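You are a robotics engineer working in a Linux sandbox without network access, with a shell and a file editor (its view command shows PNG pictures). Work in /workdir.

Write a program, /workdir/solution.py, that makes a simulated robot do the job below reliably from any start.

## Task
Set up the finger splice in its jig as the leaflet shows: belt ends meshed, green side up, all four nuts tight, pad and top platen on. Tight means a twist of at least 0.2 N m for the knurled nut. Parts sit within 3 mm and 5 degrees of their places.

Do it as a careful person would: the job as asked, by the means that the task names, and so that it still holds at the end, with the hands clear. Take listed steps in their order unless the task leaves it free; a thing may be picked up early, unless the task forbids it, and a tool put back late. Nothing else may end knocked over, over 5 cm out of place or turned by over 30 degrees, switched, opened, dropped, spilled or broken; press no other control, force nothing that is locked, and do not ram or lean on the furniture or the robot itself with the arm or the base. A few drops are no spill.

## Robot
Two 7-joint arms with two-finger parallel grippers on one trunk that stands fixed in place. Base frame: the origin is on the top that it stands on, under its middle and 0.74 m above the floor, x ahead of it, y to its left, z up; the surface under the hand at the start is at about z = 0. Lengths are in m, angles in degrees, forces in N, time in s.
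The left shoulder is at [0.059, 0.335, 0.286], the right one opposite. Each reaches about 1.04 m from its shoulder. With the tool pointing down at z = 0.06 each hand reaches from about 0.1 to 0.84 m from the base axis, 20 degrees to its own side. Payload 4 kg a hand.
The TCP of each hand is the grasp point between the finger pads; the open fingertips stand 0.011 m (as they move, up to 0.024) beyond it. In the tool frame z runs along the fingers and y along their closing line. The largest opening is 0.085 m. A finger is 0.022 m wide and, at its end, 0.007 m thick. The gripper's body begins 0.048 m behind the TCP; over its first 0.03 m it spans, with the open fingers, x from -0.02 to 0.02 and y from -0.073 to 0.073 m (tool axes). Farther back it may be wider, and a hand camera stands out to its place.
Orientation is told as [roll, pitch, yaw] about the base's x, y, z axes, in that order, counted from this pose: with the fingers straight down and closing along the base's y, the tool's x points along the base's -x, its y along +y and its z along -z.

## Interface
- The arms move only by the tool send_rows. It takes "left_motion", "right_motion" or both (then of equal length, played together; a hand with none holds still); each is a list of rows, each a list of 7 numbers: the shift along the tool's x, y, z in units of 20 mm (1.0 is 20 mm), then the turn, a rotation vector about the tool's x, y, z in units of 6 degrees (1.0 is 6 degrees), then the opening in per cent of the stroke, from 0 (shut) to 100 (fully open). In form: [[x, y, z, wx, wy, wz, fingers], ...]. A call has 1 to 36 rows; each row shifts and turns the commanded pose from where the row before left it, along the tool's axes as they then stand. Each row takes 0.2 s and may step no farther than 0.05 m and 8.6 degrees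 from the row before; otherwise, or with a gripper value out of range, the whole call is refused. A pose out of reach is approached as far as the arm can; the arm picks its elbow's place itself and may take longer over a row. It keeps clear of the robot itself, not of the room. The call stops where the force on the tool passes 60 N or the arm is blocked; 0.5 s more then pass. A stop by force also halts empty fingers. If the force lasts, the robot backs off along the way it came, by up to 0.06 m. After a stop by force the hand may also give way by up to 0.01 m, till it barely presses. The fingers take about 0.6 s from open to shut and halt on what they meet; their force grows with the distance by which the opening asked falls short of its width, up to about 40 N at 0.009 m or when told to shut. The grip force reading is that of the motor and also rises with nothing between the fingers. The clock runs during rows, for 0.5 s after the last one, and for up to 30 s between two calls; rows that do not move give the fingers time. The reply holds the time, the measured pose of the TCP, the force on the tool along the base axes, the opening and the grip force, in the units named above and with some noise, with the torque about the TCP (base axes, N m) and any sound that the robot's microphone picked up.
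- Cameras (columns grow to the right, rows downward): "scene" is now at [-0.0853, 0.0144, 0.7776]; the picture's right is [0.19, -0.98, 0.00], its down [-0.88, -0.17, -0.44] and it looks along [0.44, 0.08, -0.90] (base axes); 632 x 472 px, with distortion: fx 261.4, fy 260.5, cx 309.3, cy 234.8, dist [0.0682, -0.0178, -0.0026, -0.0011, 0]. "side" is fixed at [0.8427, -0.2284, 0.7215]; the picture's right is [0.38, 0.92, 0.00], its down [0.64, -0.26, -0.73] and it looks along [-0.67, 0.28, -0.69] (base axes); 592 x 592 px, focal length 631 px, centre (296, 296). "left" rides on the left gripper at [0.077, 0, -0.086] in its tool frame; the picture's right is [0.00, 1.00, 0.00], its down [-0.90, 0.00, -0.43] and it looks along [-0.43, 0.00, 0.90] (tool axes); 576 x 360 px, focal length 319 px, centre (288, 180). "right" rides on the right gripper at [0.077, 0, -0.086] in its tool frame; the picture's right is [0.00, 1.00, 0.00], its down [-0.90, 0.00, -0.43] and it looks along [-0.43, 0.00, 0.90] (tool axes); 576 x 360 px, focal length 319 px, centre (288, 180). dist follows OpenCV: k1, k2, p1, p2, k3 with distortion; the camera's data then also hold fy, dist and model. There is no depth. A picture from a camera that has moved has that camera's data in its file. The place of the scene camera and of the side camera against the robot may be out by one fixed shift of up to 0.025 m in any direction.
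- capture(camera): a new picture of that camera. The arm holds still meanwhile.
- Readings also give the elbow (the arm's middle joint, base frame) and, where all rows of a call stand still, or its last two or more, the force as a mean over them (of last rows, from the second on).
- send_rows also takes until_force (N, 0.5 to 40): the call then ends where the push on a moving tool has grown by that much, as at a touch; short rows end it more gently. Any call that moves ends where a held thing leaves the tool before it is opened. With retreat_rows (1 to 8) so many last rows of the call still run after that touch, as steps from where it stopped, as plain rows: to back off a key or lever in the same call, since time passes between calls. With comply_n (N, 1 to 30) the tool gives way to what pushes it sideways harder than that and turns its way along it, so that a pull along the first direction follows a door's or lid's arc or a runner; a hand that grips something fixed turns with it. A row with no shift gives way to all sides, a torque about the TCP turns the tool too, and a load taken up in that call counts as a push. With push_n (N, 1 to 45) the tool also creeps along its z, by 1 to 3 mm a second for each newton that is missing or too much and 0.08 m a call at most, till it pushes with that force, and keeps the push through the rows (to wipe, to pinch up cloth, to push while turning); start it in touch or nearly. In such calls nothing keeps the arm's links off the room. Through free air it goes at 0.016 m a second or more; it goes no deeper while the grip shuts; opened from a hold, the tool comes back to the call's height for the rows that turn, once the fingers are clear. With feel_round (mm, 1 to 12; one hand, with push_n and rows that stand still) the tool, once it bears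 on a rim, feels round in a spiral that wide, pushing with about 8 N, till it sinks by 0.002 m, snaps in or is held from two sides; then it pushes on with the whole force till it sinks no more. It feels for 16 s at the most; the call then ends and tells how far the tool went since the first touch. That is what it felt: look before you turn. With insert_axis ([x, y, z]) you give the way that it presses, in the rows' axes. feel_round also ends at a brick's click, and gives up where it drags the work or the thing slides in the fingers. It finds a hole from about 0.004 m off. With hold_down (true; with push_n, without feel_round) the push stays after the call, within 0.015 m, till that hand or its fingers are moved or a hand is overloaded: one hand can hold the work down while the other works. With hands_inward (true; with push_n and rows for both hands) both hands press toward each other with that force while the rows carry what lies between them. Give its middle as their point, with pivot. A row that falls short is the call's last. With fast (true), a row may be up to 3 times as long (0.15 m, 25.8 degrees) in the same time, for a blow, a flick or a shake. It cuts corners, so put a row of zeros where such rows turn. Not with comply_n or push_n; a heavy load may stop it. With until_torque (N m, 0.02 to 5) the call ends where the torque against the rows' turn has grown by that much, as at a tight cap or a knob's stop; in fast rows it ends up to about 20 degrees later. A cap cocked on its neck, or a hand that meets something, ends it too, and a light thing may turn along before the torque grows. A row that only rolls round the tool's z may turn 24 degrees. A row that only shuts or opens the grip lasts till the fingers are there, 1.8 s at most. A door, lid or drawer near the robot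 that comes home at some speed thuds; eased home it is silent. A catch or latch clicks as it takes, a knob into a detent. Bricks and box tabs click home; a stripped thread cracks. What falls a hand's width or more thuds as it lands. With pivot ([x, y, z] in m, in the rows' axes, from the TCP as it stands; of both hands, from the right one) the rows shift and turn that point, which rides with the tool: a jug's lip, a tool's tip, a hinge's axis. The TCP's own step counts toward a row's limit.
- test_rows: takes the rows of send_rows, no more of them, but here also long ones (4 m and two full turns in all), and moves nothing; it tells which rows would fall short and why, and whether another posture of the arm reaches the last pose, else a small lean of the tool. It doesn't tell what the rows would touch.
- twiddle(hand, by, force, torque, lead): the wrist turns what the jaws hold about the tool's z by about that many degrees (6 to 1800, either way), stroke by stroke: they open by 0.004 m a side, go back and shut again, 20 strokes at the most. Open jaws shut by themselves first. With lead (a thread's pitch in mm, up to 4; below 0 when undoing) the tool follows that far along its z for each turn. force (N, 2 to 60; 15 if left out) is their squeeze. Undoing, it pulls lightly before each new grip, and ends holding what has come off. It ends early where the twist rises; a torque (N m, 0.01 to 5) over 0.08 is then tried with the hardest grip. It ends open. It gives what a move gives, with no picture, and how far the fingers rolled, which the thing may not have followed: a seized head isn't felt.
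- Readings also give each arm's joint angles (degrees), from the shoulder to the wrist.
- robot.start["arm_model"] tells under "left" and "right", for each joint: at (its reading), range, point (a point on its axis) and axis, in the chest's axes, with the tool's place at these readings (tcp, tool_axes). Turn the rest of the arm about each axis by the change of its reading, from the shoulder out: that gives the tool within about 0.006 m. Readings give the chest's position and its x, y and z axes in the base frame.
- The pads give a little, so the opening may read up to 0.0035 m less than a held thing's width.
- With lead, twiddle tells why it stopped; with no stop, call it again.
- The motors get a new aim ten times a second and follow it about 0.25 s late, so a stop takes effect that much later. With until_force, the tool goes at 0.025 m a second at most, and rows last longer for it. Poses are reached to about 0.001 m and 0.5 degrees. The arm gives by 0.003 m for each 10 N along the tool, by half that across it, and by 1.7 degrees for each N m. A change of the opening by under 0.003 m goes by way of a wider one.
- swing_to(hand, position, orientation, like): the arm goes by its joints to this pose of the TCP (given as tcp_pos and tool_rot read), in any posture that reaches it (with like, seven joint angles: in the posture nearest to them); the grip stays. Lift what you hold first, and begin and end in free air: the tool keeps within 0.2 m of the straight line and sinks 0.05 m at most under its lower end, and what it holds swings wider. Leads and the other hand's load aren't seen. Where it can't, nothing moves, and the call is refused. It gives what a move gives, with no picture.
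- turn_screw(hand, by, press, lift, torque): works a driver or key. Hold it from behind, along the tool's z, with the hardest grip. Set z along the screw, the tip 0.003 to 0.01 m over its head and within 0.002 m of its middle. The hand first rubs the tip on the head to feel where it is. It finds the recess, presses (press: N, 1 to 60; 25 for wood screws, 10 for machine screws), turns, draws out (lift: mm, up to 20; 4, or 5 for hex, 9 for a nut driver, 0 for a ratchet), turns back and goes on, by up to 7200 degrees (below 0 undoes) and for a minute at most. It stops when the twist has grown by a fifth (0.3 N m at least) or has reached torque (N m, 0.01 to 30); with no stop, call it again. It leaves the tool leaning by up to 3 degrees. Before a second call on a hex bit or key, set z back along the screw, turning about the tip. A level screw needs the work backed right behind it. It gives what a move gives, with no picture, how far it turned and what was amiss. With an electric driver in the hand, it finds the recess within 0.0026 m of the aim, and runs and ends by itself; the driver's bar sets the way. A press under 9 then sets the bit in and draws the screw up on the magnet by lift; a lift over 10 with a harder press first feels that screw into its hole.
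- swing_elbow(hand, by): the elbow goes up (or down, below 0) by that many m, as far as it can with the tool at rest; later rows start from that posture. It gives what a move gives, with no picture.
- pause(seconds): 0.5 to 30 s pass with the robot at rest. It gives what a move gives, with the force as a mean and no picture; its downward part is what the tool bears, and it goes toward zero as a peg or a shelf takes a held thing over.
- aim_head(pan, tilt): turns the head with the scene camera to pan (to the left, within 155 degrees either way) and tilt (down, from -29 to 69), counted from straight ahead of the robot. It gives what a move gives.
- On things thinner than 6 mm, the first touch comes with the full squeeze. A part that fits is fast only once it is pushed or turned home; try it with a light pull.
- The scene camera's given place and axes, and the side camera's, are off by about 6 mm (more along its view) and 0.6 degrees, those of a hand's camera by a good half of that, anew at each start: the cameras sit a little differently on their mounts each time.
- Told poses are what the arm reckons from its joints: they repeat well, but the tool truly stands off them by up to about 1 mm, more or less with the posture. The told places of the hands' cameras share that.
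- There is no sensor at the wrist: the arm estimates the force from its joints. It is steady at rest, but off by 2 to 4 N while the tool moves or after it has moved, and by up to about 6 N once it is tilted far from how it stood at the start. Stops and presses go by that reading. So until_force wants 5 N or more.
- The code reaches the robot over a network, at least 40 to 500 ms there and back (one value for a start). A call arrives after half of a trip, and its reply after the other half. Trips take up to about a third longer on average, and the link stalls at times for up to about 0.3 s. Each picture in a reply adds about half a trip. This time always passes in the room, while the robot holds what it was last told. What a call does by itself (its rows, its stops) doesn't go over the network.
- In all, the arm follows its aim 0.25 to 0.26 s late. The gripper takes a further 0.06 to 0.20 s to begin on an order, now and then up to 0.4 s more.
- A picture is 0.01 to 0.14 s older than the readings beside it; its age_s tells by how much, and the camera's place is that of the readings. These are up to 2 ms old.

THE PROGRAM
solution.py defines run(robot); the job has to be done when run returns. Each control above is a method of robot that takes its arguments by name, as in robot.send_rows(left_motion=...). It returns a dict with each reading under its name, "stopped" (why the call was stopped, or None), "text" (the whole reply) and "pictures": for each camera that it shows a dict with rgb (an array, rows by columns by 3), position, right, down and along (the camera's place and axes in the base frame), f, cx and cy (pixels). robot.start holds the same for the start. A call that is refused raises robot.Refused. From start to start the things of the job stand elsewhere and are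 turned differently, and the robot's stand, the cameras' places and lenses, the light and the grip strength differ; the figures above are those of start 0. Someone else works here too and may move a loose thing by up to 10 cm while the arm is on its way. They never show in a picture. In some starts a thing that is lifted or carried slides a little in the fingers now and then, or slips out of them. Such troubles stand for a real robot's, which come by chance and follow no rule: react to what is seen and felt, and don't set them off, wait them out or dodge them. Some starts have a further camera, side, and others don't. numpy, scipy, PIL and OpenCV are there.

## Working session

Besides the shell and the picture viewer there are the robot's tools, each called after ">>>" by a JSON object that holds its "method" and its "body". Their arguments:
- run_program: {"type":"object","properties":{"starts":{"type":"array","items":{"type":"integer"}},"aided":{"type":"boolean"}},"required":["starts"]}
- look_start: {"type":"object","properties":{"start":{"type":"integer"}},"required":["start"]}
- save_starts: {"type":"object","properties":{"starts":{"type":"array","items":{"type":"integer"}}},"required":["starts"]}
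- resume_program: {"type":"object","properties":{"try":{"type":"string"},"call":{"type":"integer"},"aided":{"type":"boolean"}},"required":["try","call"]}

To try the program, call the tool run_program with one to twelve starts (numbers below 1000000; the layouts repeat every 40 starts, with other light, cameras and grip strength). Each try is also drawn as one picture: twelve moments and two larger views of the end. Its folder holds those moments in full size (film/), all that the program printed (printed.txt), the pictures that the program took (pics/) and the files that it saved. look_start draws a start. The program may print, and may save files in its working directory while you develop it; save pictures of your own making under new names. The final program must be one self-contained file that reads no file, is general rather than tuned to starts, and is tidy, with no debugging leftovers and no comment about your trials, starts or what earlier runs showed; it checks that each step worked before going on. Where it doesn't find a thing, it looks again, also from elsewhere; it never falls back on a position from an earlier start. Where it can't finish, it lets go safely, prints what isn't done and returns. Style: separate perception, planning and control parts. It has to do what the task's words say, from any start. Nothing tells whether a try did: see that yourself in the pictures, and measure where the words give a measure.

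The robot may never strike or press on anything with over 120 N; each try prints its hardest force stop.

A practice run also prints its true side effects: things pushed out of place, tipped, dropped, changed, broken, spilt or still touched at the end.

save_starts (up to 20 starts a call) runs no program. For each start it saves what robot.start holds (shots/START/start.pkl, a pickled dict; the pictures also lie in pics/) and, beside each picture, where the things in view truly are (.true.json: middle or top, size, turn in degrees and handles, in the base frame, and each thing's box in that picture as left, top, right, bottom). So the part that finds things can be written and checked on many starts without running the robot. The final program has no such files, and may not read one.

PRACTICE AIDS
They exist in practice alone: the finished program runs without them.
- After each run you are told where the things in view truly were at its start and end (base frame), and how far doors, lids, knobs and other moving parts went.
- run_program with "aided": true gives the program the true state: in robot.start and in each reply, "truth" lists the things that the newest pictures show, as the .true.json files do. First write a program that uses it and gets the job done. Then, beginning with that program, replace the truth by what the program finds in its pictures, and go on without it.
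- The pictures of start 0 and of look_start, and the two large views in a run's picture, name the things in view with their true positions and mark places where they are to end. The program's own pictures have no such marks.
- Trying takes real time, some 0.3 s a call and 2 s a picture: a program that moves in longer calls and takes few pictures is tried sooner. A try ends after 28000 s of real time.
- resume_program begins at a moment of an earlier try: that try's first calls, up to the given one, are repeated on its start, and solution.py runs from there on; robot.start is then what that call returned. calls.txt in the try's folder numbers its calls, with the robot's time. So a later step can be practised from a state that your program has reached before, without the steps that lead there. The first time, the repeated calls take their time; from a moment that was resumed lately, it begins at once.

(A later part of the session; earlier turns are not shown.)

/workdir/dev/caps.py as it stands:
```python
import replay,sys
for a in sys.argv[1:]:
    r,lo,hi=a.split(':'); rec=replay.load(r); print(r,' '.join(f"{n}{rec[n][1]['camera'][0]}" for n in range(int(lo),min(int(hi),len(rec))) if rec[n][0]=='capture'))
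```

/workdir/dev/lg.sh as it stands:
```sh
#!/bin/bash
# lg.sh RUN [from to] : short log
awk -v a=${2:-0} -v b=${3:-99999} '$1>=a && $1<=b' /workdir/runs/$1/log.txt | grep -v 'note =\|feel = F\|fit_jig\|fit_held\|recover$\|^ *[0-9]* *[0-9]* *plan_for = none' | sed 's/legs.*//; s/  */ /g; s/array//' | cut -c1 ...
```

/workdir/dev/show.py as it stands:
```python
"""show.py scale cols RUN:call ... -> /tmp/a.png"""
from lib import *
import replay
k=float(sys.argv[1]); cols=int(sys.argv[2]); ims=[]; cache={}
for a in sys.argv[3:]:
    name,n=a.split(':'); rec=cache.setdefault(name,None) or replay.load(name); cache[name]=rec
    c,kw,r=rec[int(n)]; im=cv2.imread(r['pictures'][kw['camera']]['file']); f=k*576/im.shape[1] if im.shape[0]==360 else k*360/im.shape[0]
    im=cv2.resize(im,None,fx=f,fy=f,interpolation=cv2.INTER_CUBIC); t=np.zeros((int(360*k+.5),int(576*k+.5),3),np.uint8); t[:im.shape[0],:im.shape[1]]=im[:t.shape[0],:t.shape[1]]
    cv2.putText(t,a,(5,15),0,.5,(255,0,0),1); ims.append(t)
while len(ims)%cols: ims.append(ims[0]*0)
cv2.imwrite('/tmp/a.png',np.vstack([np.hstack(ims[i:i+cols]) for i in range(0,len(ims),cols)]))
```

```bash
cd /workdir/dev; sed -n 140,710p src/3_perception.py
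```

```text
        return self.mean_under(layer, body, window) - self.mean_under(layer, outer - inner, window), outer - inner

    def mean_under(self, layer, kernel, window=np.s_[:, :]):
        """The layer's mean under the kernel at each place; what is not seen counts as nothing in part."""
        total, seen = (cv2.filter2D(image[window], -1, kernel, borderType=cv2.BORDER_CONSTANT)
                       for image in (layer, self.seen))
        return total / np.maximum(seen, 0.75 * kernel.sum())


def best_place(top, score_at, yaws, window=np.s_[:, :]):
    """Score, point and yaw of the best match, where score_at(yaw) is a map over the window."""
    best = (-1.0, None, 0.0)
    for yaw in yaws:
        scores = score_at(yaw)
        index = np.unravel_index(scores.argmax(), scores.shape)
        if scores[index] > best[0]:
            best = (float(scores[index]), top.points[window][index], yaw)
    return best


def find_jig(view, centre, half):
    """Rough pose of the empty jig: a dark plate with two bright beds, bench all round. None if not seen."""
    def search(centre, half, step, yaws):
        top = TopView(view, centre, half + 0.18, 15 * MM, step)
        layers = [top.colour(name) for name in ('dark', 'metal', 'bench')]

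        def score_at(yaw):
            plate = top.stencil([rectangle(300, 110)], yaw, 0.18)
            beds = top.stencil([rectangle(52, 90) + (78 * MM * s, 0) for s in SIGNS], yaw, 0.18)
            around = top.stencil([rectangle(300, 110)], yaw, 0.18, 15 * MM) - plate
            return np.prod([top.mean_under(*pair) for pair in zip(layers, (plate - beds, beds, around))], 0)
        return best_place(top, score_at, yaws)

    score, point, yaw = search(centre, half, 5 * MM, np.arange(0, 180, 5) * DEG)
    score, point, yaw = search(point, 10 * MM, 1.5 * MM, yaw + np.arange(-4, 5) * DEG)
    return level_pose(*point[:2], 0, yaw) if score > 0.25 else None


def find_leaflet(view, jig):
    """Pose of the leaflet, which faces one long side of the jig. None if not seen."""
    def border(margin):
        k = np.linspace(0, 1, 12)
        low, high, side = margin, 0.297 - margin, 0.21 - margin
        up, across = low + (high - low) * k, side * (2 * k - 1)
        edges = ((up, 0 * k + side), (up, 0 * k - side), (0 * k + low, across), (0 * k + high, across))
        return apply(SHEET, np.vstack([np.column_stack([x, y, 0 * k]) for x, y in edges]))

    def best(frames, margin):
        frames = np.array(frames)
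        inner, outer = (view.sample('paper', border(m) @ frames[:, :3, :3].transpose(0, 2, 1)
                                    + frames[:, None, :3, 3]).mean(1) for m in (margin, -margin))
        return (inner - outer).max(), frames[(inner - outer).argmax()]

    places = itertools.product(np.arange(.08, .42, .015), np.arange(-.3, .31, .02), np.arange(-35, 36, 5) * DEG)
    places = [level_pose(x, y, 0, yaw) for x, y, yaw in places]
    score, found = max((best(jig @ level_pose(0, 0, 0, s * np.pi / 2) @ places, 14 * MM) for s in SIGNS),
                       key=lambda result: result[0])
    steps = np.arange(-5, 6)
    nudges = [level_pose(4 * MM * x, 4 * MM * y, 0, yaw * DEG) for x, y, yaw in itertools.product(*[steps] * 3)]
    score, found = best(found @ nudges, 6 * MM)
    return found if score > 0.3 else None


def has_knob(view, frame):
    knob = apply(frame, np.column_stack([circle(6 * MM, 8), np.full(8, 33 * MM)]))
    return view.sample('dark', knob).mean() > 0.5


def find_parts(view, centre, half, cover, kinds=KINDS, floor=None):
    """Rough poses of the loose parts that lie around centre, matched by colour and outline.

    Parts are taken to lie on the bench or on their stands, with bench around them, unless floor gives
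    another height to look at.
    """
    step = np.clip(view.pixel_size(np.append(centre[:2], 0)) * 1.5, 1.5 * MM, 2.5 * MM)
    top = TopView(view, centre, half, (floor or 0) + 10 * MM, step, cover)
    bench = np.minimum(top.colour('bench') + top.colour('wood'), 1)
    layers = {colour: top.colour(colour) for colour in {kind.colour for kind in kinds}}
    found = []
    for kind in kinds:
        layer = layers[kind.colour]
        area = cv2.contourArea((kind.outline / step).astype(np.float32))
        radius = norm(kind.outline, axis=1).max() + 12 * MM
        pad = int(radius / step) + 2
        blobs = cv2.connectedComponentsWithStats((layer > 0.5).astype(np.uint8))[2][1:]
        for left, upper, width, height, size in blobs:
            if not 0.35 * area < size < 3 * area + (60 * MM / step) ** 2:
                continue
            window = np.s_[max(0, upper - pad):upper + height + pad, max(0, left - pad):left + width + pad]

            def score_at(yaw):
                score, ring = top.contrast(layer, [kind.outline], yaw, radius, window)
                return score if floor else score * ramp(top.mean_under(bench, ring, window), 0.1, 0.35)

            while (layer[window] > 0.5).sum() > 0.35 * area:
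                yaws = np.arange(0, 360 / kind.symmetry, 6) * DEG if kind.symmetry else [0.0]
                score, point, yaw = best_place(top, score_at, yaws, window)
                if score < 0.58 - 1.4 * view.pixel_size(point) / np.ptp(kind.outline[:, 0]):
                    break
                if kind.symmetry:
                    score, point, yaw = best_place(top, score_at, yaw + np.arange(-4, 5, 2) * DEG, window)
                foot = floor or kind.stand
                x, y, _ = view.at_height(point, foot + kind.middle[2])
                frame = level_pose(x, y, foot, yaw)
                local = apply(inverse(level_pose(*point, yaw)), top.points[window])[..., :2]
                layer[window][(abs(local) < abs(kind.outline).max(0) + 4 * MM).all(-1)] = 0
                if kind is not TOP_PLATEN or has_knob(view, frame):
                    found.append(Part(kind, frame, 4 * view.pixel_size(point)))
    return found


def find_patches(view, kind, cover):
    """Rough places for a flat part that may lie any way: the large patches of its colour."""
    top = TopView(view, view.aim, 0.22, 20 * MM, 2.5 * MM, cover)
    mask = (top.colour(kind.colour) > 0.5).astype(np.uint8)
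    count, labels = cv2.connectedComponents(cv2.morphologyEx(mask, cv2.MORPH_OPEN, np.ones((2, 2))))
    patches = sorted((top.points[labels == k] for k in range(1, count)), key=len, reverse=True)
    area = cv2.contourArea((kind.outline / top.step).astype(np.float32))
    return [Part(kind, pose(patch.mean(0)), 3 * MM) for patch in patches[:3] if 0.1 * area < len(patch) < 2 * area]


def tumbled_poses(view, part, cover):
    """The poses, tilted in any way, in which a flat part's silhouette best matches the picture near its place."""
    kind, middle = part.kind, part.middle
    radius = 1.3 * norm(kind.outline, axis=1).max() + 12 * MM
    top = TopView(view, middle, 1.3 * radius, middle[2], 3 * MM, cover)
    layer = top.colour(kind.colour)

    def match(angles):
        frame = pose(middle, Rotation.from_euler('xyz', angles, degrees=True).as_matrix()) @ pose(-kind.middle)
        faces = [(view.at_height(apply(frame, face), middle[2]) - middle)[:, :2] for face in kind.faces]
        if apply(inverse(frame), view.eye)[2] < 0:
            return 0.0, angles, frame
        score, point, _ = best_place(top, lambda yaw: top.contrast(layer, faces, yaw, radius)[0], [0.0])
        return score, angles, shifted(frame, point - middle)

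    def best(all_angles, count):
        return sorted(map(match, all_angles), key=lambda result: -result[0])[:count]

    turns = itertools.product((0, 30, -30, 55, -55, 85, -85), (0, 30, -30), range(0, 360 // kind.symmetry, 12))
    nudges = np.array(list(itertools.product((0, 10, -10), (0, 12, -12), (0, 4, -4))))
    results = [best(angles + nudges, 1)[0] for _, angles, _ in best(turns, 12)]
    least = max(0.4, 0.8 * max(score for score, _, _ in results))
    return [frame for score, _, frame in results if score > least]


def bare_bench(view, points, cover):
    """For each point, whether the view shows bare bench there."""
    return view.shows(points, cover) & (view.sample('bench', points) > 0.5)


def edge_points(outline, z_of, spacing):
    """Rows of point, outward direction and tangent along a closed outline.

    z_of(middle, outward) gives an edge's height, or None to leave it out.
    """
    rows = []
    for start, end in zip(outline, np.roll(outline, -1, 0)):
        length = norm(end - start)
        along = (end - start) / length
        outward = np.array([along[1], -along[0]])
        z = z_of((start + end) / 2, outward)
        margin = min(2.5 * MM / length, 0.5)
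        if z is not None:
            rows += [(*(start + (end - start) * k), z, *outward, 0, *along, 0)
                     for k in np.linspace(margin, 1 - margin, max(1, int(length / spacing)))]
    return np.reshape(rows, (-1, 9))


def flat_edges(kind, eye):
    """A flat part's outline, and the rims of its holes where they face the eye."""
    facing = np.sign(eye[2] - kind.middle[2])
    near, far = (kind.height, kind.waist) if facing > 0 else (kind.waist, kind.height)
    rows = edge_points(kind.outline, lambda *_: near, 3 * MM)
    front = ((eye - rows[:, :3]) * rows[:, 3:6]).sum(1) > 0
    rows[:, 5] = np.where(front, -facing, facing)
    if kind.sides_alike:
        rows[front, 2] = far
    if abs(eye[2]) > 0.4 * norm(eye[:2]):
        rims = [edge_points(circle(kind.bore / 2, 20)[::-1] + (x, 0), lambda *_: near, 1) for x in kind.holes]
        rows = np.vstack([rows, *rims])
    return rows[~KNOB.grown(2 * MM).hide(eye, rows[:, :3])] if kind is TOP_PLATEN else rows


def nut_edges(eye):
    """A nut's outline, and the rim of its bore where that faces the eye."""
    outward = np.column_stack([circle(1, 24), np.zeros(24)])
    around = np.cross(UP, outward)
    groups = []
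    for (radius, low, high), other in itertools.permutations((NUT_HUB, NUT_HEAD)):
        facing = outward @ eye > radius
        rows = [np.hstack([radius * outward + z * UP, outward + end * UP, around])[facing != (end * (eye[2] - z) > 0)]
                for z, end in ((low, -1), (high, 1))]
        if norm(eye[:2]) > 0.7 * abs(eye[2]):
            angles = np.arctan2(eye[1], eye[0]) + np.arccos(radius / norm(eye[:2])) * np.array(SIGNS)
            rows += [(radius * np.cos(a), radius * np.sin(a), z, np.cos(a), np.sin(a), 0, *UP)
                     for a in angles for z in np.arange(low + 2 * MM, high - 1 * MM, 2 * MM)]
        rows = np.vstack(rows)
        other = Boxes.post(0, 0, other[0], other[2] - other[1]).at(pose(other[1] * UP))
        groups.append(rows[~other.hide(eye, 2 * rows[:, :3] - eye)])
    for z, end, bore in ((0, -1, 7.2 * MM), (NUT.height, 1, NUT.bore)):
        if end * (eye[2] - z) > 0.4 * norm(eye[:2]):
            groups.append(np.hstack([bore / 2 * outward + z * UP, -outward, around]))
    return np.vstack(groups)


def part_edges(kind):
    """The edges of a part that an eye (in its frame) sees well, by the colour on their inner side."""
    def edges(eye):
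        if kind not in NUTS:
            return {kind.colour: flat_edges(kind, eye)}
        rest = nut_at_rest(kind)
        rows = nut_edges(apply(inverse(rest), eye)).reshape(-1, 3, 3) @ rest[:3, :3].T
        rows[:, 0] += rest[:3, 3]
        return {kind.colour: rows.reshape(-1, 9)}
    return edges


def jig_edges(eye):
    """The far top edges of the jig's base, and the top edges of its beds."""
    base = edge_points(rectangle(300.2, 109.9), lambda middle, outward:
                       9.25 * MM if (eye[:2] - middle) @ outward < 0 else None, 4 * MM)
    beds = np.vstack([edge_points(rectangle(51.8, 89.9) + (78.1 * MM * s, 0), lambda *_: 20 * MM, 2.5 * MM)
                      for s in SIGNS])
    base = base[~(JIG_BEDS + JIG_FITTINGS).grown(1.5 * MM).hide(eye, base[:, :3])]
    beds = beds[~JIG_FITTINGS.grown(1 * MM).hide(eye, beds[:, :3])]
    return {'dark': base, 'metal': beds}


def measure_edges(view, frame, rows, colour, reach):
    """Looks along each edge point's normal in the picture. Gives the pixel found, the normal, the contrast."""
    points, outward = apply(frame, rows[:, :3]), rows[:, 3:6] @ frame[:3, :3].T
    pixels = view.project(points)
    along = view.project(points + 1e-4 * rows[:, 6:] @ frame[:3, :3].T) - pixels
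    along /= norm(along, axis=1)[:, None] + 1e-12
    normal = along[:, ::-1] * (1, -1)
    normal *= np.sign(((view.project(points + 1e-4 * outward) - pixels) * normal).sum(1))[:, None]
    offsets = np.arange(-reach - 3, reach + 3.01, 0.5)
    places = (pixels[:, None] + offsets[:, None] * normal[:, None]
              + np.array([-1, 0, 1])[:, None, None, None] * along[:, None])

    def profile(image):
        return map_coordinates(image, (places[..., 1], places[..., 0]), float, 1, 'nearest').mean(0)

    layers = [view.greenness] if colour == 'green' else view.rgb.transpose(2, 0, 1)
    channels = np.dstack([profile(layer) for layer in layers])
    slope = 2 * norm(gaussian_filter1d(channels, 1.5, 1, 1), axis=2)
    own = profile(view.colour(colour))
    inner, outer = np.roll(own, 5, 1), np.roll(own, -5, 1)
    strength = slope * (0.1 + inner) * (1.4 - outer) * np.exp(-0.5 * (offsets / (1.5 * reach)) ** 2)
    peak = (slope >= np.roll(slope, 1, 1)) & (slope > np.roll(slope, -1, 1)) & (abs(offsets) <= reach)
    index, k = np.arange(len(rows)), (strength * peak).argmax(1).clip(1, len(offsets) - 2)
    before, at, after = (slope[index, k + d] for d in (-1, 0, 1))
    offset = offsets[k] + 0.25 * (before - after) / np.minimum(before - 2 * at + after, -1e-6)
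    contrast = at * peak[index, k] * (inner[index, k] > 0.2)
    return pixels + offset[:, None] * normal, normal, contrast


@dataclass
class Fit:
    pose: np.ndarray
    share: float                    # of the edge points in view that lie on an edge of the picture
    count: int

    @property
    def good(self):
        return self.share > 0.6 and self.count >= 15

    @property
    def score(self):
        """The number of edge points that were found, less that of those that were not."""
        return self.count * (2 - 1 / self.share) if self.good else 0.0


NO_FIT = Fit(pose(), 0.0, 0)


def fit_edges(view, edges, expected, spread, cover=None, start=None, reach=8):
    """Moves a model until its edges lie on those of the picture.

    spread holds how far it may be from the expected pose: along and about the axes of that pose.
    """
    spread = np.array(spread)
    values = np.zeros(6)
    if start is not None:
        offset = inverse(expected) @ start
        values = np.append(offset[:3, 3], turn_vector(offset[:3, :3]))
    for radius in (reach, 0.6 * reach, 3, 2):
        frame = expected @ small_pose(values)
        groups = {colour: rows[view.shows(apply(frame, rows[:, :3]), cover)]
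                  for colour, rows in edges(apply(inverse(frame), view.eye)).items()}
        points = np.vstack(list(groups.values()))[:, :3]
        if len(points) < 10:
            return Fit(frame, 0.0, 0)
        found, normal, contrast = (np.concatenate(column) for column in zip(
            *[measure_edges(view, frame, rows, colour, radius) for colour, rows in groups.items() if len(rows)]))

        def misses(values):
            return ((view.project(apply(expected @ small_pose(values), points)) - found) * normal).sum(1)

        for scale in np.linspace(0.5 * radius, 0.2 * radius, 4):
            miss = misses(values)
            slopes = np.column_stack([(misses(values + 1e-5 * axis) - miss) / 1e-5 for axis in np.eye(6)])
            weights = ramp(contrast, 4, 12) / (1 + (miss / scale) ** 2) ** 2 / 0.7 ** 2
            matrix = slopes.T * weights @ slopes + np.diag(spread ** -2.0)
            values -= np.linalg.solve(matrix, slopes.T * weights @ miss + values / spread ** 2)
    on_edge = (abs(misses(values)) < 1.2) & (contrast > 5)
    return Fit(expected @ small_pose(values), on_edge.mean(), int(on_edge.sum()))


def spread_of(x, y, z, roll, pitch, yaw):
    """A spread given in mm and degrees."""
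    return np.array([x * MM, y * MM, z * MM, roll * DEG, pitch * DEG, yaw * DEG])


def best_fit(view, kind, expected, spread, starts, cover=None, reach=8):
    """The best of the fits from several starts (offsets from the expected pose); a clear one ends it."""
    best = None
    if not kind.symmetry:
        spread = spread * (1, 1, 1, 1, 1, 1e-3)
    for start in starts:
        fit = fit_edges(view, part_edges(kind), expected, spread, cover, expected @ start, reach)
        if best is None or fit.share * fit.count > best.share * best.count:
            best = fit
        if best.good and best.share > 0.9:
            break
    return best


def fit_jig(view, expected, cover=None, reach=8):
    return fit_edges(view, jig_edges, expected, spread_of(4, 4, 3, 0.4, 0.4, 1.5), cover, reach=reach)


def fit_level(view, part, cover, ground, floors):
    """The kind and the fit of a part as if it rested on one of these level floors."""
    def fits(kinds, yaws):
        for kind, floor in itertools.product(kinds, floors):
            x, y, _ = view.at_height(part.middle, floor + kind.middle[2])
            fit = best_fit(view, kind, level_pose(x, y, floor, yaw_of(part.pose)),
                           spread_of(10, 10, 0.1, 0.1, 0.1, 200 if kind.tip else 10),
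                           [level_pose(0, 0, 0, yaw * DEG) for yaw in yaws], cover)
            yield kind, NO_FIT if ground.contain(apply(fit.pose, kind.rim)) else fit

    def merit(option):
        kind, fit = option
        return fit.good * (fit.share - 0.05 * (kind.tip > 0))

    surroundings = part.middle + np.column_stack([circle(17 * MM, 8), np.zeros(8)])
    any_way_up = part.kind in NUTS and part.blur and view.shows(surroundings).all()
    best = max(fits((NUT, NUT_ON_HEAD) if any_way_up else (part.kind,), [0]), key=merit)
    if any_way_up and merit(best) < 0.8:
        best = max([best, *fits((NUT_LEANING, NUT_ON_SIDE), range(-165, 180, 30))], key=merit)
    return best


def fit_leaning(view, kind, starts, cover, ground, sure):
    """The best fit of a part that may lean in any way, from these poses.

    Unless they are sure ones, the picture has to show a good deal of the part, and more than its thin edge.
    """
    def telling(fit):
        eye = apply(inverse(fit.pose), view.eye) - kind.middle
        breadth = kind.width * abs(eye[2]) / norm(eye[1:]) + kind.height - kind.waist
        return fit.share > 0.75 and fit.count > 0.35 * len(kind.rim) and breadth > 8 * MM

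    best = NO_FIT
    for start in starts:
        fit = best_fit(view, kind, start, spread_of(10, 10, 15, 20, 20, 10), [pose()], cover, 10)
        if fit.score > best.score and (sure or telling(fit)) and not ground.contain(apply(fit.pose, kind.rim)):
            best = fit
    return best


def fit_lying(view, part, cover, ground, floors=(), tumbled=False):
    """A part at rest with its exact pose, or None: level on some floor if that fits, else as it leans.

    It cannot reach into the ground. Only a part that may have tumbled is tried in every tilt.
    """
    kind, fit = fit_level(view, part, cover, ground, {0.0, part.kind.stand, part.pose[2, 3], *floors})
    if part.askew or fit.share < 0.85 and (floors or kind not in NUTS):
        starts = [part.pose]
        if not part.askew:
            starts += [(fit.pose if fit.count else part.pose) @ small_pose(spread_of(0, 0, 5, *angles, 0))
                       for angles in ((0, 0), (18, 0), (-18, 0), (0, 12), (0, -12))]
        if tumbled and part.blur and kind not in NUTS:
            starts += [shifted(frame, (view.eye - part.middle) * nearer)
                       for frame in tumbled_poses(view, part, cover) for nearer in (-0.06, 0, 0.06, 0.12)]
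        leaning = fit_leaning(view, kind, starts, cover, ground, not part.blur)
        if leaning.score > fit.score * (1 if part.askew else 1.3):
            fit = leaning
    return Part(kind, fit.pose) if fit.good else None


def fit_held(view, kind, expected):
    """Exact pose of a part between the jaws, where it can slide along them and swivel about their line."""
    if kind in NUTS:
        spread = spread_of(4, 1.5, 0.3, 0.3, 1, 1)
    else:
        spread = spread_of(4, 1.5, 1, 0.4, 2, 1)
    fit = best_fit(view, kind, expected, spread, [pose()])
    if fit.good and fit.share > 0.8:
        return fit
    slides = [small_pose(spread_of(x, 0, z, 0, pitch, 0))
              for x, z, pitch in itertools.product((0, 6, -6), (0, -4), (0, 10, -10))]
    slid = best_fit(view, kind, expected, spread_of(10, 1.5, 6, 1, 20, 1), slides, reach=12)
    return slid if slid.share > fit.share + 0.1 else fit


def lies_true(view, seat, jig, cover):
    """Whether a view shows a part lying flat and straight in its seat."""
    place, play = jig @ seat.pose, 0.7 if seat.kind.holes else 2
    fit = best_fit(view, seat.kind, place, spread_of(play, play, 3, 1, 3, 2), [pose()],
                   cover + JIG_POSTS.at(jig).grown(1.5 * MM), 5)
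    offset = inverse(place) @ fit.pose
    rise = (seat.kind.outline @ offset[2, :2]).max() + offset[2, 3]
    return fit.good and (abs(offset[:2, 3]) < (2.7 * MM, 1.6 * MM)).all() and rise < 3 * MM


def calibrate(told_mount, sightings):
    """A hand camera's true pose in the tool frame, and the jig's pose.

    Each sighting holds the tool's pose and the jig's pose in the camera's frame.
    """
    marks = np.column_stack([rectangle(160, 90), np.full(4, 20 * MM)])
    tool, seen = sightings[0]
    first = tool @ told_mount @ seen

    def unpack(values):
        return (told_mount @ small_pose(values[:6]),
                level_pose(*first[:2, 3] + values[6:8], 0, yaw_of(first) + values[8]))

    def misses(values):
        mount, jig = unpack(values)
        errors = [apply(tool @ mount @ seen, marks) - apply(jig, marks) for tool, seen in sightings]
        return np.append(np.ravel(errors) / (0.5 * MM), values[:6] / spread_of(4, 4, 4, 0.4, 0.4, 0.4))

    return unpack(least_squares(misses, np.zeros(9), x_scale=1e-3).x)


class World:
    """What is known of the things on the bench."""

    def __init__(self):
        self.jig = None
        self.leaflet = None
        self.seats = jig_seats()
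        self.parts = []
        self.close_view = None      # the latest view that gave exact poses
        self.mislaid = None         # the kind of part that may have fallen on the jig

    def next_seat(self):
        return next((seat for seat in self.seats if not seat.done), None)

    def mate(self, seat):
        """The seat of the other nut on the same bar."""
        return next(other for other in self.seats if other.kind is NUT and other is not seat
                    and np.isclose(other.pose[0, 3], seat.pose[0, 3]))

    def seated(self, colour=None):
        return sum((seat.kind.solid.at(self.jig @ seat.pose) for seat in self.seats
                    if seat.filled and colour in (None, seat.kind.colour)), Boxes())

    @property
    def built(self):
        """The jig with the parts that sit in it."""
        return Boxes() if self.jig is None else JIG.at(self.jig) + self.seated()

    @property
    def leaflet_solid(self):
        return Boxes() if self.leaflet is None else LEAFLET.at(self.leaflet)

    @property
    def fixtures(self):
        return self.built + self.leaflet_solid

    def over_jig(self, frame, margin=0.0):
        return (abs((inverse(self.jig) @ frame)[:2, 3]) < JIG_BASE.half[0, :2] + margin).all()

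    def loose(self, kind):
        return [part for part in self.parts if part.kind.name == kind.name]

    def missing(self, kind):
        """Whether fewer parts of a kind are known than are still needed."""
        return len(self.loose(kind)) < sum(seat.kind is kind and not seat.filled for seat in self.seats)

    def next_parts(self, kind):
        """The parts of a kind to choose from: one that is in the way on the jig comes first."""
        parts = self.loose(kind)
        return [part for part in parts if self.over_jig(part.pose)] or parts

    def loose_solid(self, but=None, exact=False):
        return sum((part.solid for part in self.parts if part is not but and not (exact and part.blur)), Boxes())

    def clutter(self, part, tool, opening):
        """The share of the ground under the open fingertips that is seen not to be bare bench."""
        if part.blur or part.pose[2, 3] > 3 * MM:
            return 0.0
        tips = apply(tool, [(x * MM, side * (opening / 2 + y * MM), finger_reach(opening))
                            for x in (-11, 0, 11) for y in (1, 5, 9) for side in SIGNS]) * (1, 1, 0)
        view = self.close_view
        return np.mean(view.shows(tips, part.solid.grown(1 * MM)) & (view.sample('bench', tips) < 0.3))

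    def exact(self, view, part, others):
        """A part with its exact pose, if a view from close by shows it; else None."""
        kind = part.kind
        tumbled = self.mislaid is not None and self.mislaid.name == kind.name
        ground = (BENCH + (JIG_BASE + JIG_BEDS).at(self.jig)).grown(-3 * MM)
        if not self.over_jig(part.pose, 20 * MM):
            return fit_lying(view, part, others + self.fixtures, ground, (), tumbled)
        cover = others + JIG_POSTS.at(self.jig) + self.seated(kind.colour).grown(0.5 * MM).in_front(view.eye)
        return fit_lying(view, part, cover, ground, JIG_LEVELS, tumbled)

    def strays(self, view, found):
        """The mislaid parts that a view from close by shows on the jig, or tumbled, besides those found."""
        kind, centre = self.mislaid, self.jig[:3, 3]
        if kind is None or view.pixel_size(view.aim) > 1.1 * MM:
            return []
        known = sum((part.solid for part in found if not part.blur or part.kind.name != kind.name), Boxes())
        cover = known.grown(2 * MM) + self.seated(kind.colour).grown(1 * MM) + self.leaflet_solid
        if kind.colour == 'metal':
            cover += (JIG_BEDS + JIG_FITTINGS).at(self.jig).grown(1 * MM)
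        if kind is NUT:
            rough = [part for part in find_parts(view, centre, 0.22, cover, [kind], 18 * MM)
                     if self.over_jig(part.pose, 20 * MM)]
        else:
            rough = find_patches(view, kind, cover)
        exact = next(filter(None, (self.exact(view, part, known) for part in rough)), None)
        return [exact] if exact else [replace(part, blur=6 * MM) for part in rough if self.over_jig(part.pose, 20 * MM)]

    def note(self, view, centre, half):
        """Takes in the loose parts that a view shows around centre."""
        def same(a, b):
            reach = max(15 * MM, 0.7 * a.kind.width) + a.blur + b.blur
            return a.kind.name == b.kind.name and norm((a.middle - b.middle)[:2]) < reach

        def in_sight(part):
            place = part.pose[:3, 3] + UP * part.kind.height
            corners = place + np.column_stack([circle(15 * MM + part.blur, 6), np.zeros(6)])
            return (abs(place[:2] - centre[:2]).max() < half - 30 * MM and view.shows(corners, self.fixtures).all()
                    and 4 * view.pixel_size(place) < max(1.2 * part.blur, 3.5 * MM))

        kinds = [kind for kind in KINDS if any(seat.kind is kind and not seat.filled for seat in self.seats)]
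        rough = find_parts(view, centre, half, self.fixtures, kinds)
        found = []
        for part in rough:
            if part.blur < 3.5 * MM:
                exact = self.exact(view, part, sum((other.solid for other in rough if other is not part), Boxes()))
                part = exact or replace(part, blur=6 * MM)
            found.append(part)
        strays = self.strays(view, found)
        found = strays + [part for part in found if not any(same(part, stray) for stray in strays)]
        if not all(part.blur for part in found):
            self.close_view = view
        kept = [old for old in self.parts if not in_sight(old)
                and not any(same(old, new) and new.blur <= old.blur for new in found)]
        self.parts = kept + [new for new in found if not any(same(old, new) for old in kept)]

    def check(self, view, part):
        """Takes in a close look at a part. Gives the exactly known parts of its kind around there."""
        def near():
            return [other for other in self.loose(part.kind)
                    if not other.blur and norm((other.middle - part.middle)[:2]) < 30 * MM + part.blur]

        self.parts.remove(part)
        self.note(view, part.pose[:3, 3], 0.17)
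        if not near() and not part.blur:
            self.parts += filter(None, [self.exact(view, part, self.loose_solid(exact=True))])
            self.close_view = view
        return near()
```

```bash
cd /workdir/dev; python3 show.py 1.0 3 021_start2:180 021_start2:184 021_start2:187 021_start3:1055 021_start3:1059 021_start3:1063 021_start14:601 021_start14:605 021_start14:610 021_start16:319 021_start16:323 021_start16:326
```

```text
(no output)
```

View /tmp/a.png

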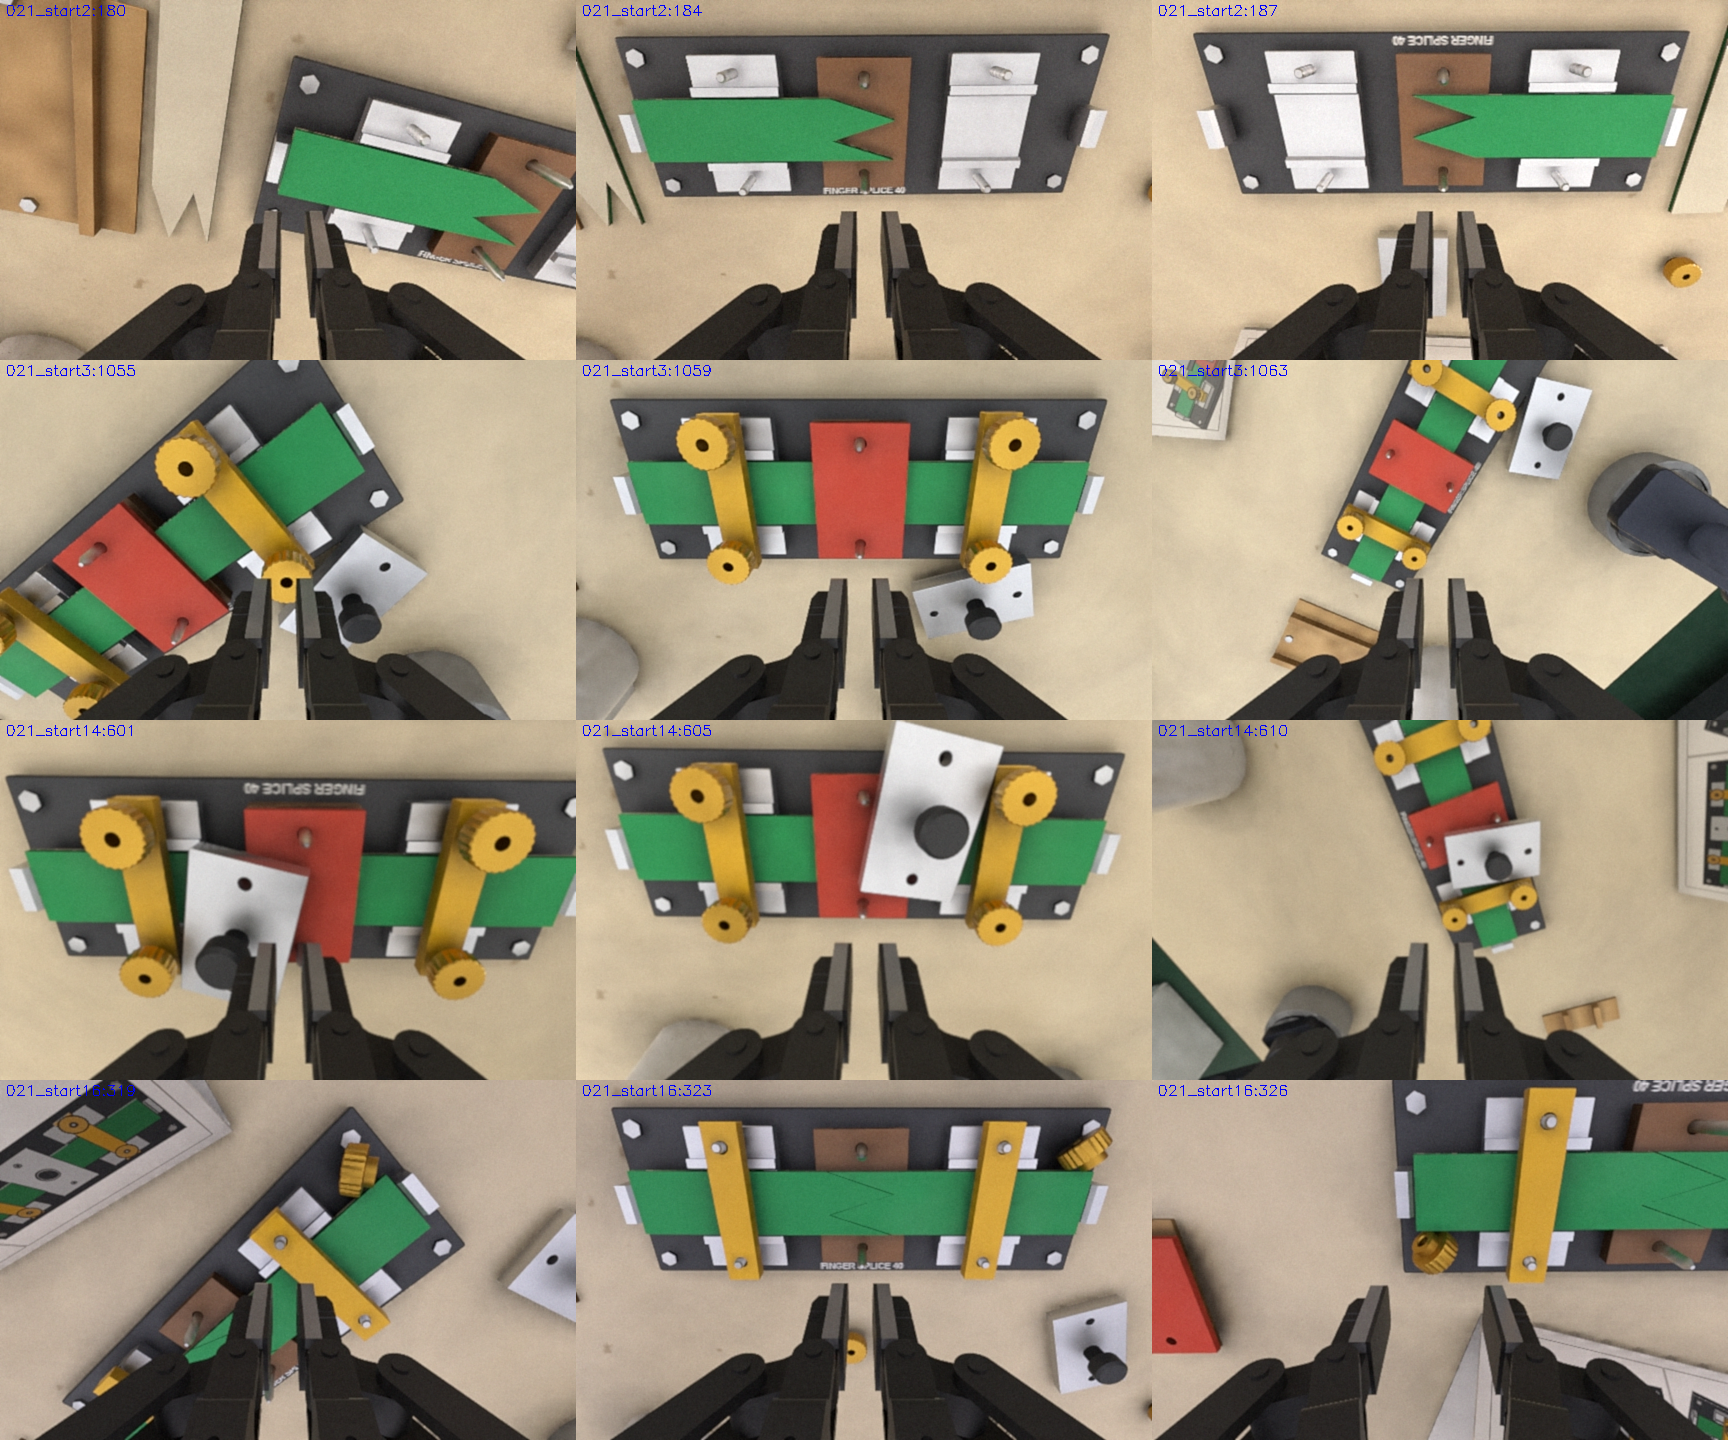

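```bash
cd /workdir/runs; for d in *; do if [ -f $d/log.txt ]; then grep -H 'slipped out' $d/log.txt | cut -c1-140; fi; done; echo; ls | tr '\n' ' '
```

```text
012_start0/log.txt: 50    91   ** Trying again: the lower platen slipped out of the right hand.
012_start0/log.txt:238   414   ** Trying again: the nut slipped out of the left hand.
012_start3/log.txt:107   170   ** Trying again: the belt end slipped out of the right hand.
012_start7/log.txt: 49   100   ** Trying again: the lower platen slipped out of the left hand.
012_start7/log.txt: 63   119   ** Trying again: the lower platen slipped out of the left hand.
012_start9/log.txt:152   227   ** Trying again: the clamp bar slipped out of the right hand.
012_start9/log.txt:352   806   ** Trying again: the nut slipped out of the right hand.
013_start7/log.txt: 73   135  ** Trying again: the belt end slipped out of the left hand.
013_start7/log.txt:386  1347  ** Trying again: the pad slipped out of the left hand.
013_start9/log.txt:306   739  ** Trying again: the nut slipped out of the left hand.
014_start2/log.txt:148   269  ** Trying again: the belt end slipped out of the left hand.
014_start7/log.txt:308   502  ** Trying again: the clamp bar slipped out of the right hand.
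014_start7/log.txt:580   929  ** Trying again: the pad slipped out of the left hand.
015_start13/log.txt: 32   455  ** Trying again: the clamp bar slipped out of the right hand.
021_start2/log.txt: 91   176  ** Trying again: the lower platen slipped out of the left hand.
021_start24/log.txt:591   944  ** Trying again: the nut slipped out of the right hand.
021_start28/log.txt:512   808  ** Trying again: the nut slipped out of the left hand.
021_start3/log.txt: 96   203  ** Trying again: the lower platen slipped out of the left hand.
021_start6/log.txt: 49    97  ** Trying again: the lower platen slipped out of the left hand.
021_start6/log.txt:538   851  ** Trying again: the nut slipped out of the left hand.

002_start1 004_start0 005_start0 006_start0 007_start0 008_start0 009_start0 010_start0 011_start0 011_start1 012_start0 012_start1 012_start16 012_start2 012_start22 012_start3 012_start33 012_start4 012_start5 012_start7 012_start8 012_start9 013_start0 013_start1 013_start2 013_start4 013_start5 013_start7 013_start8 013_start9 014_start1 014_start10 014_start12 014_start13 014_start2 014_start21 014_start25 014_start7 015_start13 016_start21 017_start1 018_start2 019_start25 020_start12 021_start10 021_start14 021_start16 021_start17 021_start2 021_start22 021_start24 021_start28 021_start3 021_start6 
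```

```bash
cd /workdir/dev; ./lg.sh 021_start6 515 560 200; echo; ./lg.sh 021_start28 495 535 200; echo;  ./lg.sh 021_start24 25 60 200
```

```text
515 817 work_on ===== nut real 1181
518 819 > test_rows ["left hand would fall short: row 17 (row 17: the arm would meet the robot's body; short by 0.043 m and 6.0 degrees; another posture of the arm reaches the last pose)"]
519 819 plan_for = left FETCH [ 139.2 -78. 2.4 0. 0. -150.5] 90 lean 0 play 0.007 at [ 2. 0. 29.] 
523 826 plan_for = left FETCH [ 140.8 -83. 0. 0. -0. -147.8] 90 lean 40 play 0.007 at [15. 0. 27.] 
528 835 plan_for = left FETCH [ 140.9 -82.9 0. 0. -0. -146.5] 90 lean 40 play 0.007 at [15. 0. 27.] 
531 842 exact = (([-0.6, -0.1, 0. , -0. , -0. , 1. ]), 90)
533 845 shut = True 0.0251
538 851 > send_rows ['stopped in row 12 (left hand): the held thing left the tool; the commanded pose is now the measured one']
538 851 ** Trying again: the nut slipped out of the left hand.
547 865 work_on ===== nut real 1245
548 865 plan_for = left seat [ 144.8 -201.1 0. 0. 0. 0. ] lean 0 play 0.007 at [ 0. 0. 29.] 
552 870 plan_for = left FETCH [ 139.3 -204.5 -0. 0. 0. -0. ] 180 lean 30 play 0.007 at [ 9. -5. 28.] 
557 875 plan_for = left FETCH [ 139.1 -204.5 -0. 0. 0. -0. ] 180 lean 30 play 0.007 at [ 9. -5. 28.] 
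560 881 exact = None

496 789 work_on ===== nut real 1079
499 791 plan_for = left FETCH [410.6 -20.7 0.4 0. 0. -0.1] 46 lean 10 play 0.007 at [ 7. 0. 29.] 
504 796 plan_for = left FETCH [411. -20.7 0. -0. 0. -4.5] 46 lean 10 play 0.007 at [ 7. 0. 29.] 
507 802 exact = (([ 0.1, -0.1, -0. , 0. , -0. , 0.3]), 46)
510 806 shut = True 0.0256
512 808 ** Trying again: the nut slipped out of the left hand.
515 811 best_fit = [ 0. 0. 0. 0. 0. -0.] 0.0 0
515 811 nut_on = None
519 814 exact = (([ -2. , -7.8, -14.6, 4. , 26.3, 0.6]), 0)
519 814 work_on ===== nut real 1112
521 814 plan_for = left FETCH [383.1 7.3 3.4 4. 26.3 0.6] lean 0 play 0.007 at [ 0. 0. 29.] 
524 818 plan_for = left seat [388.1 5.4 0. -0. 0. -0. ] lean 0 play 0.007 at [ 0. 0. 29.] 
527 826 exact = None
527 826 ** Trying again: the nut is not between the fingers.
530 831 best_fit = [ 0. -0. -4.6 0. -0. -0. ] 0.29 5
530 831 nut_on = None
534 836 exact = (([ 5.5, -6.6, -11.1, 0.7, -14.1, -0.1]), 0)
534 836 work_on ===== nut real 1141

 34 64 measure_camera = right [ 79.8 -0.2 -85.9] [319.8 -70.1 0. 0. 0. 90.1]
 34 64 get_bearings = shift [-4.2 0.9 0. ] leaflet [ 515.5 -126.4 0. 0. 0. 2. ]
 34 64 work_on ===== lower platen real 90
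 37 73 plan_for = left seat [ 194.1 -271.8 0. 0. 0. 158. ] lean 0 play 0.007 at [ 0. 0. 22.] 
 40 79 plan_for = left seat [ 191.4 -269.9 0. 0. 0. 157.1] lean 0 play 0.007 at [-12. 0. 22.] 
 43 85 exact = None
 43 85 ** Trying again: the lower platen is not between the fingers.
 46 92 work_on ===== lower platen real 123
 47 92 plan_for = left seat [ 150. -196.6 -0. -0. -0. 159.7] lean 0 play 0.007 at [ 0. 0. 22.] 
 51 96 plan_for = left seat [ 150.4 -197. 0. 0. 0. 159.6] lean 0 play 0.007 at [ 0. 0. 22.] 
 54 102 exact = (([-0.1, 0. , 0.1, 0. , -0.1, 0. ]), 0)
 58 107 shut = True 0.056
```

```bash
cd /workdir/dev; ./lg.sh 021_start17 150 260 150 | head -50; echo; ./lg.sh 021_start22 70 130 150; python3 caps.py 021_start17:155:200 021_start22:75:125 021_start28:512:545
```

```text
152 227 INJECT 34 48
155 237 ** Trying again: DROP belt end.
158 240 best_fit = [0. 0. 0. 0. 0. 0.] 0.0 0
158 240 sits = False
159 240 exact = (([-11.5, 2.9, 0.2, -0.6, 16.8, 139.3]), 0)
162 248 exact = None
162 248 work_on ===== belt end real 381
163 248 plan_for = right seat [268.8 19.7 20. 0. 0. 0. ] lean 0 play 0.007 at [25. 0. 22.] 
165 255 exact = (([-23.8, 14.9, 3.5, 4. , 12.2, 139.4]), 0)
167 255 plan_for = right FETCH [261.5 21.3 23.5 4. 12.2 139.4] lean 0 play 0.007 at [ 0. 0. 22.] 
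169 264 exact = (([-21.3, 11.3, 3.1, -3.6, 19.7, 139.1]), 0)
172 271 plan_for = right FETCH [261.7 19.5 23.1 -3.6 19.7 139.1] lean 0 play 0.007 at [15. 0. 22.] 
175 277 exact = (([ 2.4, -1. , -2.8, -4.5, -0.1, 0. ]), 0)
178 282 shut = False 0.014
178 282 ** Trying again: the fingers did not hold the belt end.
181 287 best_fit = [ 0. 0. 0. 0. 0. -0.] 0.0 0
181 287 sits = False
182 287 exact = (([-20.7, 8. , 3. , 4.2, 13.6, 147.5]), 0)
185 295 exact = (([-16. , 6.1, -1.5, 8.5, 11. , 147.5]), 0)
185 295 work_on ===== belt end real 463
187 295 plan_for = right FETCH [252.6 16.3 18.5 8.5 11. 147.5] lean 0 play 0.007 at [-60. 0. 22.] 
189 304 exact = (([-32.2, 14.8, 2.8, 0.9, 16.3, 147.6]), 0)
192 310 plan_for = right FETCH [255.3 13.5 22.8 0.9 16.3 147.6] lean 0 play 0.007 at [-40. 0. 22.] 
195 315 exact = (([-0.1, -0.1, -0.6, 0.1, 0.2, -0.1]), 0)
197 319 shut = True 0.04
201 326 feel = True [ 0.7 -0.1 17.4]
204 330 work_on ===== belt end real 511
206 330 plan_for = right FETCH [257.3 13.5 22.4 0. 0. 148. ] lean 0 play 0.007 at [-40. 0. 22.] 
208 333 exact = (([-29.3, 12.3, 3.5, -2.5, 17.7, 148.2]), 0)
210 333 plan_for = right FETCH [256.4 13.6 23.5 -2.5 17.7 148.2] lean 0 play 0.007 at [-40. 0. 22.] 
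212 346 exact = (([-25.5, 10.5, 2.8, 0.3, 16. , 147.8]), 0)
215 354 plan_for = right FETCH [256.4 14.1 22.8 0.3 16. 147.8] lean 0 play 0.007 at [-40. 0. 22.] 
218 360 exact = (([ 0.3, -0.2, -0.5, -0.2, 0.3, -0. ]), 0)
221 365 shut = True 0.04
225 372 feel = True [ 0.2 -0.2 17.6]
228 376 work_on ===== belt end real 579
230 376 plan_for = right FETCH [255.6 15.3 22.6 0. 0. 148.1] lean 0 play 0.007 at [-40. 0. 22.] 
232 379 exact = (([-24. , 9.6, 2.6, 0.5, 15.2, 147.8]), 0)
234 379 plan_for = right FETCH [256.2 14.8 22.6 0.5 15.2 147.8] lean 0 play 0.007 at [-40. 0. 22.] 
237 390 exact = (([-0.4, 0.1, -0.2, 0.4, -0.1, 0.1]), 0)
240 395 shut = True 0.04
244 402 feel = True [-0.7 -0.5 17.9]
247 406 work_on ===== belt end real 620
249 406 plan_for = right FETCH [255.4 14.8 23. 0. 0. 148.5] lean 0 play 0.007 at [-40. 0. 22.] 
251 409 exact = (([-24.6, 9.7, 2.8, 0.3, 15.3, 148. ]), 0)
253 409 plan_for = right FETCH [255.7 14.4 22.8 0.3 15.3 148. ] lean 0 play 0.007 at [-40. 0. 22.] 
256 420 exact = (([-0.7, -0.1, -0.4, 0.2, -0.1, 0.1]), 0)
258 424 shut = True 0.04

 70 116 shut = True 0.0405
 73 119 INJECT 11 22
 75 124 ** Trying again: DROP belt end.
 78 127 best_fit = [ 0. -0.3 0.1 0. 0.1 0.3] 0.01 1
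 78 127 sits = False
 79 127 exact = (([ 4.2, 21. , -6.6, -3.5, 8.5, -101.4]), 0)
 82 137 exact = (([ 4.3, 25.9, -6.7, -5.4, 1.2, -101.7]), 0)
 82 137 work_on ===== belt end real 218
 87 151 plan_for = right seat [282. 321.7 14. 0. -0. -90.3] lean 0 play 0.007 at [25. 0. 22.] 
 89 157 exact = None
 91 164 plan_for = right seat [282.3 320.2 14. -0. 0. -90. ] lean 0 play 0.007 at [25. 0. 22.] 
 94 169 exact = (([ 0.3, 0.4, 0. , -0. , 0. , -0. ]), 0)
 96 172 shut = True 0.04
110 188 lower = False [-0.2 0.3 4.7]
117 195 lower = False [ 0.6 -1. 4.9]
128 206 lower = False [ 0.8 -0.4 4.4]
021_start17 158r 159r 162r 165r 166s 169r 171s 175r 181r 182r 185r 186s 189r 191s 195r
021_start22 78l 79l 82l 89r 94r 99r 102r 105r 112r 114r 119r 123r
021_start28 515l 516l 519l 520s 523l 527l 530l 531l 534l 535s 538l 539s 543l
```

```bash
cd /workdir/dev; python3 show.py 1.0 3 021_start17:162 021_start17:195 021_start17:208 021_start22:79 021_start22:82 021_start22:112 021_start28:515 021_start28:519 021_start28:527; ./lg.sh 021_start22 130 420 150 | grep -v 'lower =' | head -60
```

```text
178 259 ** Trying again: the belt end did not go into its place.
185 272 feel = True [ 0.4 -0.3 3.4]
189 276 work_on ===== belt end real 447
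190 276 plan_for = right seat [ 317.4 -180. 0. -0. 0. 179.7] lean 0 play 0.007 at [25. 0. 22.] 
193 279 plan_for = right seat [ 317.3 -180. 0. 0. 0. 179.7] lean 0 play 0.007 at [25. 0. 22.] 
196 285 exact = (([-0.6, 0.3, -0.1, -0. , -0. , 0.1]), 0)
200 290 shut = True 0.04
280 375 ** Trying again: the belt end did not go into its place.
287 388 feel = True [-0.1 0. 2.8]
291 392 work_on ===== belt end real 631
292 392 plan_for = right seat [ 318. -179.4 0. 0. 0. 179.7] lean 0 play 0.007 at [25. 0. 22.] 
295 395 plan_for = right seat [ 317.8 -179.3 0. -0. 0. 179.7] lean 0 play 0.007 at [25. 0. 22.] 
298 402 exact = (([-0.4, -0. , -0.1, -0. , -0. , 0. ]), 0)
301 406 shut = True 0.04
387 497 ** Trying again: the belt end did not go into its place.
394 510 feel = True [0.1 0.2 3.4]
398 515 work_on ===== belt end real 806
399 515 plan_for = right seat [ 316.9 -179.2 0. -0. 0. 179.5] lean 0 play 0.007 at [25. 0. 22.] 
402 517 plan_for = right seat [ 317.2 -179.4 0. 0. 0. 179.6] lean 0 play 0.007 at [25. 0. 22.] 
405 524 exact = (([-0. , 0.1, -0. , -0. , 0. , 0. ]), 0)
406 526 shut = True 0.04
```

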